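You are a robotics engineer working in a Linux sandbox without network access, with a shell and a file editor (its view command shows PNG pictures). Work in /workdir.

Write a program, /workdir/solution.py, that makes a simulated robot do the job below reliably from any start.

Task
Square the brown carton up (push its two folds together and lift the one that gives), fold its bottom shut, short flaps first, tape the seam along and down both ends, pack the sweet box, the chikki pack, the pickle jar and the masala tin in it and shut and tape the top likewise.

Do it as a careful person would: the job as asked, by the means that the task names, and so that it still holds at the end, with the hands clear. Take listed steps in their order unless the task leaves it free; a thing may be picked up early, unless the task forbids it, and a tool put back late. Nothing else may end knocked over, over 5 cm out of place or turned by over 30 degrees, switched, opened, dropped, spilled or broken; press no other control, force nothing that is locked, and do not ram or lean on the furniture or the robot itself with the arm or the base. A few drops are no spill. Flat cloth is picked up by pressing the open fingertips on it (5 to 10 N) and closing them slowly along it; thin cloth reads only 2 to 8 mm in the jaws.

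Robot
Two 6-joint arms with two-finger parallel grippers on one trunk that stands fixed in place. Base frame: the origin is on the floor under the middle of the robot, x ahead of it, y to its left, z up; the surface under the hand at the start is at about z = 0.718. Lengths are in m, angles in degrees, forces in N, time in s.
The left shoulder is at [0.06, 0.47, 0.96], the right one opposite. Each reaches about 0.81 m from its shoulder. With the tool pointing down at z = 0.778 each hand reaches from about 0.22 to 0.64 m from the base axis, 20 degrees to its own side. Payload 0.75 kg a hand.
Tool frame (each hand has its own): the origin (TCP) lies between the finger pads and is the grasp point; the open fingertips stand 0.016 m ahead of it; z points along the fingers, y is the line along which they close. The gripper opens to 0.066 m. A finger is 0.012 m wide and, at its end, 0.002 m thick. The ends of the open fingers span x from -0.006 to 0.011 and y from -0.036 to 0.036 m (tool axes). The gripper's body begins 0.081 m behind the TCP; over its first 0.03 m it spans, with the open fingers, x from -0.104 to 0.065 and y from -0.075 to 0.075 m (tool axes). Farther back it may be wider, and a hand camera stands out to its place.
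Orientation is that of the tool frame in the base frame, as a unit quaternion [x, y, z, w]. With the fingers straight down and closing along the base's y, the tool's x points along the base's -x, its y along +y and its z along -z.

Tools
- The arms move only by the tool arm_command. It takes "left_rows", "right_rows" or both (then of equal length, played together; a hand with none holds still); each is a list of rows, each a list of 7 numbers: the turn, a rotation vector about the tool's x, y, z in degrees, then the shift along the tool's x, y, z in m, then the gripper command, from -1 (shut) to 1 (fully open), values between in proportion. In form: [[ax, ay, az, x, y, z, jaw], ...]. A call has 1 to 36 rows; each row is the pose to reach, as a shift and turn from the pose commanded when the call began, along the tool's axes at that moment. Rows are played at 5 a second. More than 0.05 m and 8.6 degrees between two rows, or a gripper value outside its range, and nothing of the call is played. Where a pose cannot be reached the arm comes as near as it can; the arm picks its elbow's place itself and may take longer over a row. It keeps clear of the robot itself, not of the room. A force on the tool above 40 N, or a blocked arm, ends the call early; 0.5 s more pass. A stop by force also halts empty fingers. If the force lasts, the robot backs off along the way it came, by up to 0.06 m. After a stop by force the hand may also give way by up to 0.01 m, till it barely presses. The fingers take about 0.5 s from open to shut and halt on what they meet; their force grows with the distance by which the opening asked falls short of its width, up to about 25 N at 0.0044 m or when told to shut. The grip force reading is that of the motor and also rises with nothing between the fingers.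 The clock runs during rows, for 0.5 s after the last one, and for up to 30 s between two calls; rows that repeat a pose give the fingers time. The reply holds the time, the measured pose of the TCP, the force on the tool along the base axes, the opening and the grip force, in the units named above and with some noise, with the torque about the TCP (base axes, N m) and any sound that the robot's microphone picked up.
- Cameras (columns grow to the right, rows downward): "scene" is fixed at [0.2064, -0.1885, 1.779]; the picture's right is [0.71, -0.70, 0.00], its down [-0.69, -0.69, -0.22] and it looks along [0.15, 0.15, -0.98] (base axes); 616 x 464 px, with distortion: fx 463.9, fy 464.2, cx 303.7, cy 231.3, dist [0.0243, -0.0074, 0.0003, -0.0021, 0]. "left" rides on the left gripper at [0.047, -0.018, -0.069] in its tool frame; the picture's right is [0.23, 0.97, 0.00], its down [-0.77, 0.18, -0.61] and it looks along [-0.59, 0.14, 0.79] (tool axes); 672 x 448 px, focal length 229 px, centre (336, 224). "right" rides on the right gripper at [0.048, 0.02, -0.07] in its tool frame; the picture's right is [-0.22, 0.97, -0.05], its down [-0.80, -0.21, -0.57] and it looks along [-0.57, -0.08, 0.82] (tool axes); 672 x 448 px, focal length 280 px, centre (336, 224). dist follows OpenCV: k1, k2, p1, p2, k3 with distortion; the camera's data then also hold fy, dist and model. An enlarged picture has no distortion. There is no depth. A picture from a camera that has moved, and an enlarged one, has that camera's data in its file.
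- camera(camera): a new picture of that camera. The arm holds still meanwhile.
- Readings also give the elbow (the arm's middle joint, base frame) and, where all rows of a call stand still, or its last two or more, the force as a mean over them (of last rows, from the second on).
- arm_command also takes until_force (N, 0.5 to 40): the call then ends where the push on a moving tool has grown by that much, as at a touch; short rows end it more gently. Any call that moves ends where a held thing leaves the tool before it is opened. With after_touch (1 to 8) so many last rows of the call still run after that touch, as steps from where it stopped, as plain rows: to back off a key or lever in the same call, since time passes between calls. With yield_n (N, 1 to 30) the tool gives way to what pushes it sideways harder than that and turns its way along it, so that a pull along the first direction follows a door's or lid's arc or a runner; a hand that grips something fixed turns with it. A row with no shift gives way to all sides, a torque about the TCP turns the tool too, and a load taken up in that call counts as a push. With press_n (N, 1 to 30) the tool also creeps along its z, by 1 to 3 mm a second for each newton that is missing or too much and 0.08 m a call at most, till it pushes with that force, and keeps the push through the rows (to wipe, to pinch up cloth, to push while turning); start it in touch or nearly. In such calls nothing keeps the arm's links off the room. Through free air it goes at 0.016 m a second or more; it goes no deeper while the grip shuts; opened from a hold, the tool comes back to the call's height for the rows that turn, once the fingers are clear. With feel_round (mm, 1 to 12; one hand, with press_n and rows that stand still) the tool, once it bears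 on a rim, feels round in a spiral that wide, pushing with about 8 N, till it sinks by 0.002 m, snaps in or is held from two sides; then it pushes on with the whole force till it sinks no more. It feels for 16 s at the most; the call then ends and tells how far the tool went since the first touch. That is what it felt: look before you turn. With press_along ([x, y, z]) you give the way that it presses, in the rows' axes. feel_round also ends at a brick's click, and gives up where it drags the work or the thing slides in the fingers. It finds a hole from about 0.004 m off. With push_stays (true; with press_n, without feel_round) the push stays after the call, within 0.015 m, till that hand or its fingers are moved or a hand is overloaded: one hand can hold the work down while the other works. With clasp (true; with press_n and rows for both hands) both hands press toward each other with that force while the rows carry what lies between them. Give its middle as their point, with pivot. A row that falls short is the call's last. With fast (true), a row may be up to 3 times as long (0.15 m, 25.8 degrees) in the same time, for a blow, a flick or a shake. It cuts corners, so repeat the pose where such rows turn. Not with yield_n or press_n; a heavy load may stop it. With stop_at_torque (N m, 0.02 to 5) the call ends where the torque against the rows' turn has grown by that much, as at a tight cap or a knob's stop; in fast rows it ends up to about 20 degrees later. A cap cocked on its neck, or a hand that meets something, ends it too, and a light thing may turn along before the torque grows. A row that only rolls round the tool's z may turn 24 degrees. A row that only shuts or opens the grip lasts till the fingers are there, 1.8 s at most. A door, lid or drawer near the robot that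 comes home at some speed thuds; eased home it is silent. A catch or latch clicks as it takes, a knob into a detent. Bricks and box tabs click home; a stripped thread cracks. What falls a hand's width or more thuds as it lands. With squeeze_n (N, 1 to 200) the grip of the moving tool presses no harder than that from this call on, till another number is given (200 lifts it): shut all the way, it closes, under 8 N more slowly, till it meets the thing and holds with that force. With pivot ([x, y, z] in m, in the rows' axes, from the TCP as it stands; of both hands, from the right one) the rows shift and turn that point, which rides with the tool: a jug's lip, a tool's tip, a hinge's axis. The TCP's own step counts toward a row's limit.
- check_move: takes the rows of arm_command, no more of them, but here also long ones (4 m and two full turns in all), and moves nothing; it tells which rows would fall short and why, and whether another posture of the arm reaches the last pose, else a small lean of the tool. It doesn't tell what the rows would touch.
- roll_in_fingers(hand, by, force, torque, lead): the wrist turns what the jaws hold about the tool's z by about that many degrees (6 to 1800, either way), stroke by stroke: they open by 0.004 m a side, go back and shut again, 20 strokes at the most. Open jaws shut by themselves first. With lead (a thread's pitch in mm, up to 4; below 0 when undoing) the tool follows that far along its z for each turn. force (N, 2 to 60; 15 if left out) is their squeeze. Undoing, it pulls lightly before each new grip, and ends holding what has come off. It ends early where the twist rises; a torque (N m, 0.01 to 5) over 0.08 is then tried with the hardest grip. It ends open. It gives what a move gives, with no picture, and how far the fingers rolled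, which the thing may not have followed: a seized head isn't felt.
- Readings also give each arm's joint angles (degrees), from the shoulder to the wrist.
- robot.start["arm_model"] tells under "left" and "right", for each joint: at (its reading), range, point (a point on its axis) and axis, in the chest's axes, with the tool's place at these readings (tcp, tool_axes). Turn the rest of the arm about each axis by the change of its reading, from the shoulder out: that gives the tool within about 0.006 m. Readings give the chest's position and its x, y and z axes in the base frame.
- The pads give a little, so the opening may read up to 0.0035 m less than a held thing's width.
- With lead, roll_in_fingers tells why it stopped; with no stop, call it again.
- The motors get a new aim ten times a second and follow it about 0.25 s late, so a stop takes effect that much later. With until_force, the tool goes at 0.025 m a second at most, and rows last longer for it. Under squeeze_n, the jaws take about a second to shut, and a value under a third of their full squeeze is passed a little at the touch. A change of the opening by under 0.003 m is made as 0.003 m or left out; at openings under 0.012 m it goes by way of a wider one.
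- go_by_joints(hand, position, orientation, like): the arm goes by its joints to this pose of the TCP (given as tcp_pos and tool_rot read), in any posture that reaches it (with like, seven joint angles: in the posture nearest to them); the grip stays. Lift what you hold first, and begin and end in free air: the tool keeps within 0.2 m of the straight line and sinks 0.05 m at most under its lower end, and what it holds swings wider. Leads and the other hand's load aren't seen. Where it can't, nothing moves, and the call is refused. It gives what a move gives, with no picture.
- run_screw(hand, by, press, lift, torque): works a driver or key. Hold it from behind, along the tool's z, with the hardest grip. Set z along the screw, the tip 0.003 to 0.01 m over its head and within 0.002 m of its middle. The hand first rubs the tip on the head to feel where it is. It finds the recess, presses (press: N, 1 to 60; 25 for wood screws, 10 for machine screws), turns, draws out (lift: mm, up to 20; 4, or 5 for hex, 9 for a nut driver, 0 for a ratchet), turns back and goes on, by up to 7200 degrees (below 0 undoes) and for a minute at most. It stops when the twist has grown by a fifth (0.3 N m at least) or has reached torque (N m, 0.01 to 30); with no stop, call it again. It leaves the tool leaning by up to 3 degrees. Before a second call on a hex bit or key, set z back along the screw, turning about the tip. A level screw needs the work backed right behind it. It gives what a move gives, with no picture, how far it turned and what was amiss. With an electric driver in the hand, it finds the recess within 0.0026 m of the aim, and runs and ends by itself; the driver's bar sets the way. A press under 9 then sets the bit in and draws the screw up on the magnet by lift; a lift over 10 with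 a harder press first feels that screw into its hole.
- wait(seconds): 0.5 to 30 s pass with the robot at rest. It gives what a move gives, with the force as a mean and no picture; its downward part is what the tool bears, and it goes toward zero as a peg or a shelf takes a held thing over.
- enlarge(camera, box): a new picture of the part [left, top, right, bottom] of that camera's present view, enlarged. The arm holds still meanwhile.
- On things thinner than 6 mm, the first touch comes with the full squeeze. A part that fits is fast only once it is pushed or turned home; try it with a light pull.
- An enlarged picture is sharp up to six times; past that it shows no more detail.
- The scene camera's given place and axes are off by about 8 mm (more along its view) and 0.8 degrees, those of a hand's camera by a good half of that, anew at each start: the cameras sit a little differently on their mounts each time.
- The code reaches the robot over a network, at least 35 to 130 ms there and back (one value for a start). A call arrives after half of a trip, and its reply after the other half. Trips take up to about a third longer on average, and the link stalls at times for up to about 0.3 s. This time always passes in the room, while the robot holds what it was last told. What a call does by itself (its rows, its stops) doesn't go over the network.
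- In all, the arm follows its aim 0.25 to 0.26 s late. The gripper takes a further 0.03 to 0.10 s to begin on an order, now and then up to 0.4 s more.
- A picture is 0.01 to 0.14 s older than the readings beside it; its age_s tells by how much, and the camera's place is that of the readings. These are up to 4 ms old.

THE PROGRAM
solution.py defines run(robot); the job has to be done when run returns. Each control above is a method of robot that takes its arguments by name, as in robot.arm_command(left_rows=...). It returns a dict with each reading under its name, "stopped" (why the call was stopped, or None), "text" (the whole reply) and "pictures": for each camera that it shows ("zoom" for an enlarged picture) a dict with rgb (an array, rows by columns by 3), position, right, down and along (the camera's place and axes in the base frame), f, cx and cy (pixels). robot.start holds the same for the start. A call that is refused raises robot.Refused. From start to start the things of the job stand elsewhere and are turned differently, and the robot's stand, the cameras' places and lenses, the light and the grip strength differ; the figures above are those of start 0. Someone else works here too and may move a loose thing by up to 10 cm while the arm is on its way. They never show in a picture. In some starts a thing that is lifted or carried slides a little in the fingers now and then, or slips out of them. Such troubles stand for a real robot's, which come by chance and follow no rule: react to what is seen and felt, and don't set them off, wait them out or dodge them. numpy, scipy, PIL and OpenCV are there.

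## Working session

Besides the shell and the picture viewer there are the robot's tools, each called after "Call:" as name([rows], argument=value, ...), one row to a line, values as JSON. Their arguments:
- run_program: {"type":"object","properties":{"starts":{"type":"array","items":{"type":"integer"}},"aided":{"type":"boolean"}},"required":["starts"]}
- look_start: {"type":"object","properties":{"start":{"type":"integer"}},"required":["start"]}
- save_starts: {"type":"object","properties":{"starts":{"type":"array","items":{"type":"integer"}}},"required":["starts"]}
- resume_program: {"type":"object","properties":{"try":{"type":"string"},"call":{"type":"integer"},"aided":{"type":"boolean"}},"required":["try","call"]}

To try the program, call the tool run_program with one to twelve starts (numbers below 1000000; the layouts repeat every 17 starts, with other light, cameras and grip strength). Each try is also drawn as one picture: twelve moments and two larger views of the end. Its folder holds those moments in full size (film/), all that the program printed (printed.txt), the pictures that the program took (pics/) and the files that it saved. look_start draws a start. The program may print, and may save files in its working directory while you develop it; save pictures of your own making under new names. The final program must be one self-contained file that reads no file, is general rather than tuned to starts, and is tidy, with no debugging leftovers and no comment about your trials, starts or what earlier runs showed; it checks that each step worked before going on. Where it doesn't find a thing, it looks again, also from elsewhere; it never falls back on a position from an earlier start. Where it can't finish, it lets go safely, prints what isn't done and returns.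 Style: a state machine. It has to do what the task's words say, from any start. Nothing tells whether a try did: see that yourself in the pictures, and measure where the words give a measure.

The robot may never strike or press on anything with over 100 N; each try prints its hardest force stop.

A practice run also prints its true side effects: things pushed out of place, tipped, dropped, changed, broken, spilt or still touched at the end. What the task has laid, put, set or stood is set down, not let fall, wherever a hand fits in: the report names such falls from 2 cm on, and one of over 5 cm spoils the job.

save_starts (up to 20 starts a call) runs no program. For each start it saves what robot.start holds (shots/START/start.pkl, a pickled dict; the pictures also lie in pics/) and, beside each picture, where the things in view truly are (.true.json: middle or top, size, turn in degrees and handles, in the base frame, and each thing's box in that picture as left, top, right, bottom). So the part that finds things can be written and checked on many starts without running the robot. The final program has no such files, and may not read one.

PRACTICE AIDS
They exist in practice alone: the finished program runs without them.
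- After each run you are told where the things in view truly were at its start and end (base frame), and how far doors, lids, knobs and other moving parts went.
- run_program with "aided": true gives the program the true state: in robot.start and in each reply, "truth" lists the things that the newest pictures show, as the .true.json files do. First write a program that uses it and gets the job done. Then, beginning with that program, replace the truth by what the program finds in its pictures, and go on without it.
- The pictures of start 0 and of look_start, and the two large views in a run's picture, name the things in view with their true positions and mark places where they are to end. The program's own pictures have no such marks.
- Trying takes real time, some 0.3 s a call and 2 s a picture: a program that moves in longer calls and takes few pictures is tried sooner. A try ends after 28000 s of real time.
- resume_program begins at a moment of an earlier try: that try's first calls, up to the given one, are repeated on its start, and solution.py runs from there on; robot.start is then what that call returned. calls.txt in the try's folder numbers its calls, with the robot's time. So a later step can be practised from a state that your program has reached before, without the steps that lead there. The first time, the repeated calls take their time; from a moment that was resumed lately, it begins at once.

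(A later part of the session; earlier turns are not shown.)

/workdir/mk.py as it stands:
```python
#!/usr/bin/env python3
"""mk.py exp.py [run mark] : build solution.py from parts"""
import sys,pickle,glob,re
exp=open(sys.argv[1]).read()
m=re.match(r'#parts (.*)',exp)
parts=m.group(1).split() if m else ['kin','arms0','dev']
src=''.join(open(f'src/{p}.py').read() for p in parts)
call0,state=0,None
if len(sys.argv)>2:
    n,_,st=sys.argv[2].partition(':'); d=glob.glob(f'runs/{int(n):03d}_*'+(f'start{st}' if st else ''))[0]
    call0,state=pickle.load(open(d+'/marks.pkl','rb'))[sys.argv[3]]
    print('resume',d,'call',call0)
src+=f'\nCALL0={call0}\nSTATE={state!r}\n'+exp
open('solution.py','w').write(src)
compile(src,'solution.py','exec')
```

```bash
cd /workdir && ls && wc -l src/*.py && cat sim.py && cat gsim.py && cat exp/j.py
```

```text
b.sh
dry.py
dry2.py
dv.py
ed.py
exp
fallback_solution.py
gsim.py
l.sh
ld.py
mk.py
mont.py
old
pics
pv.py
rep.py
runs
shots
show.sh
sim.py
simq.sh
solution.py
src
start0
tmp
tr.py
   341 src/arms.py
    66 src/arms0.py
   240 src/dev.py
     2 src/devcal.py
   246 src/drv.py
   414 src/eyes.py
   946 src/job.py
   147 src/kin.py
     9 src/main.py
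   307 src/vis.py
  2718 total
"""kinematic dry run of the job on the 17 layouts, with stubbed perception"""
import sys,pickle,time,traceback,io,contextlib
for _p in ('kin','vis','arms','eyes','job'): exec(compile(open(f'/workdir/src/{_p}.py').read(),f'/workdir/src/{_p}.py','exec'))
np.set_printoptions(precision=3,suppress=True,linewidth=200); cv2.setNumThreads(1)
LAY=pickle.load(open('/workdir/tmp/layouts.pkl','rb'))
class Refused(Exception): pass
class Fake:
    Refused=Refused
    def __init__(s,n): s.start=pickle.load(open(f'/workdir/shots/{LAY[n]["start"]}/start.pkl','rb'))
def reach(hand,T): return round(float(np.linalg.norm(T[:3,3]-T[:3,2]*0.2-shoulder(hand))),3)
BAD=[]; _f=Arm.follow
def _follow(s,poses,q):
    r=_f(s,poses,q)
    if r is None:
        k=next(k for k in range(len(poses)) if _f(s,poses[:k+1],q) is None); p=_f(s,poses[:k],q)
        BAD[:]=[(k,len(poses),(p[-1] if p else q).round().tolist())]
    return r
def simulate(n,seed=None,first=None,hook=None,lay=None,noise=1.0,last=None):
    Arm.follow=_f; L=lay or LAY[n]; rng=np.random.default_rng(seed); k=0 if seed is None else noise
    J=Job(Fake(n)); B,E,N=J.body,J.eyes,J.bench; out=[]; cur=['']; T=[0]; tight={}
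    B.table=L['flat'][3]+k*rng.uniform(-0.003,0.003); E.inside=L['inside']; B.things={'leaflet':[L['leaflet']]}
    for h in HANDS:
        B[h].calibrate(rng.normal(0,1,18)*ARM_SPREAD*(k>0)); B[h].goal=B[h].q=REST; B[h].sure=True; B[h].reading=forward(h,REST)[0]
    J.expect(Carton(L['flat'][:3],2.1))
    for g,(F,half) in L['goods'].items(): N.halves[g]=half; N.note(g,F)
    N.note(GUN,L['G']); target=[None]
    def play(paths,**o):
        T[0]+=len(next(iter(paths.values())))*0.2+0.6; B.sounds+='rip snap '
        for i in range(len(next(iter(paths.values())))):
            for h,p in paths.items(): B[h].goal=p[i]
            for h,p in paths.items():
                q=p[i]; balls=B[h].balls(q); t=tight.setdefault((cur[0],h),[999]*6); o_=B[HANDS[h=='left']]
                t[:]=np.minimum(t,[round(slack(q))+0.1*(1+np.minimum(q-JOINT_LO,JOINT_HI-q).argmin()),q[2],abs(q[4]) if not trav[0] else 99,1000*box_gap(balls,PLATFORM),1000*box_gap(balls,L['leaflet']),1000*ball_gap(balls,o_.balls(o_.goal))])
                if hook: hook(J,cur[0],h,balls,trav[0])
        for h,p in paths.items():
            a=B[h]; a.q=p[-1]; a.reading=forward(h,a.q)[0]
            a.width=(a.jaw+1)/2*OPEN or (0.021 if target[0]==GUN else 2*N.halves[target[0]][1] if target[0] else 0.006)
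    trav=[0]; tr=B.travel
    def travel(*a,**kw):
        trav[0]=1
        try: return tr(*a,**kw)
        except Trouble:
            if a[1].ndim==2: out.append('  '+' '.join(str(reach(a[0],P)) for P in [a[1],*(a[2] if len(a)>2 else [])]))
            raise
        finally: trav[0]=0
    B.by_joints=lambda h,q:play({h:[q]}); B.travel=travel; B.play=play; B.rest=lambda t=0:None
    E.shot=lambda c:None; E.zoom=lambda *a:None; E.find_held=lambda h,p,g,hold:hold@twist(k*rng.normal(0,1,6)*(0.001,0,0.001,0.3,1,0.3)*(cur[0]!='tape' or rng.random()<0.3))
    def fc(views,c,free):
        if free>3 and not hasattr(c,'seen') or free>3 and np.abs(c.seen-c.place).max()>1e-6:
            c.state=c.state.copy(); c.state[:3]+=k*rng.uniform(-1,1,3)*(0.008,0.008,3); c.seen=c.place.copy()
    E.find_carton=fc; E.calibrate=lambda v,f:f; J.look_round=lambda c:{'left':[],'right':[]}
    N.spot=lambda name,*v:True
    J.is_packed=lambda name,v:np.linalg.norm(N.frames[name][:2,3]-J.carton.place[:2])<0.07
    def tc(v,K,pl):
        if len(pl)==3:
            h=HANDS[pl[0][0]>0]; c=abs(K[:3,0]@unit((B[h].aim@B[h].mount)[:3,3]-apply(K,pl[1])))
            if c<0.3: out.append(f'view{h}{c:.2f}')
        return [1]
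    globals()['tape_contrast']=tc
    rf=N.reach_for
    def reach_for(name,hand,hold,*a):
        target[0]=name
        if cur[0] not in('take_gun','pack') : out.append(f'{name[0]}{hand[0].upper()}{90-math.degrees(math.asin(-hold[2,2])):.0f}')
        return rf(name,hand,hold,*a)
    N.reach_for=reach_for
    state=J.clear_table
    if first: state=first(J)
    while state and state.__name__!=last:
        cur[0]=state.__name__+('2' if state.__name__ in('tape','fold_longs') and J.carton.rim==ON_BOTTOM else ''); t0=time.time()
        if not N.load: target[0]=None
        Arm.follow=_f if cur[0] in('clear_table','slide_flat') else _follow
        J.visits[state.__name__]+=1
        if J.visits[state.__name__]>12: out.append('LOOP '+cur[0]); break
        try: state=state()
        except Trouble as e:
            out.append(str(BAD[-1:])); out.append(f'TROUBLE {cur[0]}: {e} '+str([f.lineno for f in traceback.extract_tb(e.__traceback__) if 'job' in f.filename])); break
        if time.time()-t0>8: out.append(f'[{cur[0]} {time.time()-t0:.0f}s]')
    return J,out,tight,T[0]
def one(a):
    J,out,tight,T=simulate(*a); return f'{a} {T:.0f}s drags {J.visits["slide_flat"]-1} pack {J.visits["pack"]} '+' '.join(out),tight
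if __name__=='__main__':
    from multiprocessing import Pool
    ns=eval(sys.argv[1]); seed=int(sys.argv[2]) if len(sys.argv)>2 else None; W={}
    for s,t in Pool(2).imap(one,[(n,None if seed is None else seed+n) for n in ns]):
        print(s,flush=True)
        for k,v in t.items(): W[k]=np.minimum(W.get(k,v),v)
    print('slack elbow |q5| platform leaflet arm')
    for k,v in W.items():
        if (v<(6,28,8,8,10,5)).any(): print(k,v.round(1))
"""Monte Carlo of the goods logic alone: python3 gsim.py "layouts" nseeds [v]"""
import sys; A=sys.argv; sys.argv=A[:1]
exec(open('/workdir/sim.py').read().split("def simulate")[0])
def one(a):
    n,seed=a; L=LAY[n]; rng=np.random.default_rng(seed*17+n); t0=time.time()
    J=Job(Fake(n)); B,E,N=J.body,J.eyes,J.bench; out=[]
    S=upright(*rng.normal(0,0.004,2),0,0)
    B.table=L['flat'][3]; E.inside=L['inside']-rng.uniform(0,0.01); B.things={'leaflet':[L['leaflet']]}
    for h in HANDS:
        B[h].calibrate(rng.normal(0,1,18)*ARM_SPREAD); B[h].goal=B[h].q=REST; B[h].sure=True; B[h].reading=forward(h,REST)[0]
    J.expect(Carton(L['flat'][:3],2.1))
    for g,(F,half) in L['goods'].items(): N.halves[g]=half; N.note(g,S@F)
    N.note(GUN,S@L['G']); N.make_gun_handy=lambda z:False; N.seek=lambda *a:None; count=[0]; when=rng.integers(0,8,2)
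    def take(name,hand,hold):
        count[0]+=1
        if count[0]-1 in when:
            for _ in range(100):
                F=shifted(N.frames[name],rot(EZ,rng.uniform(0,360))@EX*rng.uniform(0.05,0.1)); rim=apply(F,N.footprint(name))
                if plan_at(N.clear_of([name]),rim).min()>0.015 and plan_at(E.inside,rim).min()>0.02 and min(np.linalg.norm((F[:3,3]-shoulder(h))[:2]) for h in HANDS)<0.66 and F[0,3]>0.28:
                    N.note(name,F); out.append('moved'+name[0]); raise Trouble('moved')
        N.load=name; out.append(name[0]+hand[0].upper())
    def set_down(F): N.note(N.load,F@upright(*rng.normal(0,0.002,2),0,rng.normal(0,1.5))); out[-1]+='(%.0f,%.0f)'%tuple(F[:2,3]*100); N.load=None
    N.take=take; N.set_down=set_down; N.check_hold=lambda:None
    def loop(f,k):
        for i in range(k):
            try:
                if not f(): return
            except Trouble as e:
                if str(e)!='moved': raise
        raise Trouble('LOOP')
    try:
        loop(lambda:J.make_room(STANDING_ZONE+J.flat_way()[1]),14); out.append('|')
        J.expect(Carton(BOTTOM_SPOT,90,ON_FLAPS,(90,)*4)); loop(lambda:J.make_room(STANDING_ZONE),6); out.append('|')
        J.expect(Carton(PACK_SPOT+rng.normal(0,1,3)*(0.003,0.003,1),90,ON_BOTTOM,(-77,0,-77,0),(90,)*4))
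        J.inspect=lambda:[None]; J.is_packed=lambda name,v:np.linalg.norm(N.frames[name][:2,3]-J.carton.place[:2])<0.07
        B.travel=B.move=B.grip=lambda *a,**k:None; E.shot=lambda c:None
        def take2(name,hand,hold): take(name,hand,hold); N.hold=hold; N.hand=hand
        N.take=take2
        loop(lambda:J.pack()==J.pack,16); ok=True
    except Trouble as e: out.append('FAIL '+str(e)+str({k[0]:((F[:2,3]*100).round().astype(int).tolist(),round(heading(F[:3,0]))) for k,F in N.frames.items() if k!=GUN})); ok=False
    return a,ok,count[0],' '.join(out),time.time()-t0,(J if len(A)>4 else None)
if __name__=='__main__':
    from multiprocessing import Pool
    R=list(Pool(2).imap(one,[(n,s) for n in eval(A[1]) for s in range(int(A[2]))]))
    for r in R:
        if not r[1] or len(A)>3: print(r[0],r[3])
    print('fail',sum(not r[1] for r in R),'of',len(R),'takes',{n:round(float(np.mean([r[2] for r in R if r[0][0]==n])),1) for n in eval(A[1])},'time max %.0f'%max(r[4] for r in R))
#parts kin vis arms eyes job drv
def setup(J, spy): return None
def stop(J, name, troubles): return troubles >= 3 or (name not in ('clear_table', 'pack') and J.visits[name] >= 4)
```

```bash
cd /workdir && export OMP_NUM_THREADS=1 OPENBLAS_NUM_THREADS=1 && sed -i 's/N.spot=lambda name,\*v:True/N.spot=lambda name,*v,**k:True/; s/J.is_packed=lambda name,v:/J.is_packed=lambda name:/' sim.py gsim.py && time python3 sim.py "range(17)" 2>&1 | tail -40
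```

```text
(0, None) 862s drags 1 pack 5 sL0 cL0 mL0
(1, None) 954s drags 1 pack 5 sL0 cL0 pL0 mL15 tR0 tR0
(2, None) 935s drags 1 pack 5 sL0 cL0 mL0 tR0 tR0
(3, None) 944s drags 1 pack 5 sL0 cL20 mL15 tR0 tR0
(4, None) 920s drags 1 pack 5 pL0 cL33 mL0 tR0 tR0
(5, None) 915s drags 1 pack 5 sL0 cL15 pL0 tR0 tR0
(6, None) 942s drags 2 pack 5 sL0 cL14 pL0 mL15
(7, None) 901s drags 1 pack 5 sL0 cL15 pL0 tR12 tR12
(8, None) 922s drags 1 pack 5 sL0 cL15 pL30 mL0
(9, None) 926s drags 1 pack 5 sL0 cL30 pL0 mL0 tR0 tR0
(10, None) 972s drags 2 pack 7 cL0 mL0 tR0 tR0
(11, None) 920s drags 1 pack 5 cL0 pL0 mL0 tR0 tR0
(12, None) 925s drags 1 pack 5 sL0 cL15 pL0 mL0
(13, None) 903s drags 1 pack 5 pL0 mL0 tR0 tR0
(14, None) 960s drags 1 pack 6 sL14 cL0 pR15 pL15 mL42
(15, None) 892s drags 1 pack 5 sL0 pL30 mL0
(16, None) 935s drags 1 pack 5 sL0 cL0 pL0 mL15 tR0 tR0
slack elbow |q5| platform leaflet arm
('clear_table', 'left') [  5.2  38.2   4.2  19.2  76.5 394.5]
('slide_flat', 'left') [  4.2  41.8  14.3   9.5 204.2  44. ]
('slide_flat', 'right') [19.2 67.6 12.3  7.7 98.7 44. ]
('stand_up', 'right') [ 28.2  45.1  23.5  -0.6 221.2 200. ]
('tape', 'right') [ 11.6  55.3  26.7  21.8  21.5 -10.4]
('tape', 'left') [ 29.2  78.2  51.1 150.1 271.3 -11.4]
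('tape2', 'right') [ 11.6  64.7  26.7   0.4  15.4 -10.4]
('tape2', 'left') [ 17.2  72.5  56.6 150.8 212.  -11.4]
real	0m56.800s
user	1m45.568s
sys	0m0.396s
```

```bash
cd /workdir && export OMP_NUM_THREADS=1 OPENBLAS_NUM_THREADS=1 && ./mk.py exp/j.py && time python3 gsim.py "range(17)" 4 2>&1 | tail -20
```

```text
(9, 0) sL(49,28) movedc pL(37,32) mL(60,32) | | sL movedc FAIL the chikki pack is out of reach{'c': ([60, 10], -64), 'm': ([60, 32], -12), 'p': ([37, 32], -165)}
fail 1 of 68 takes {0: 9.5, 1: 11.0, 2: 9.0, 3: 10.0, 4: 9.2, 5: 9.2, 6: 10.0, 7: 9.0, 8: 10.2, 9: 9.0, 10: 9.5, 11: 9.2, 12: 9.8, 13: 7.5, 14: 12.5, 15: 10.2, 16: 10.0} time max 5
real	1m15.082s
user	2m26.961s
sys	0m1.433s
```

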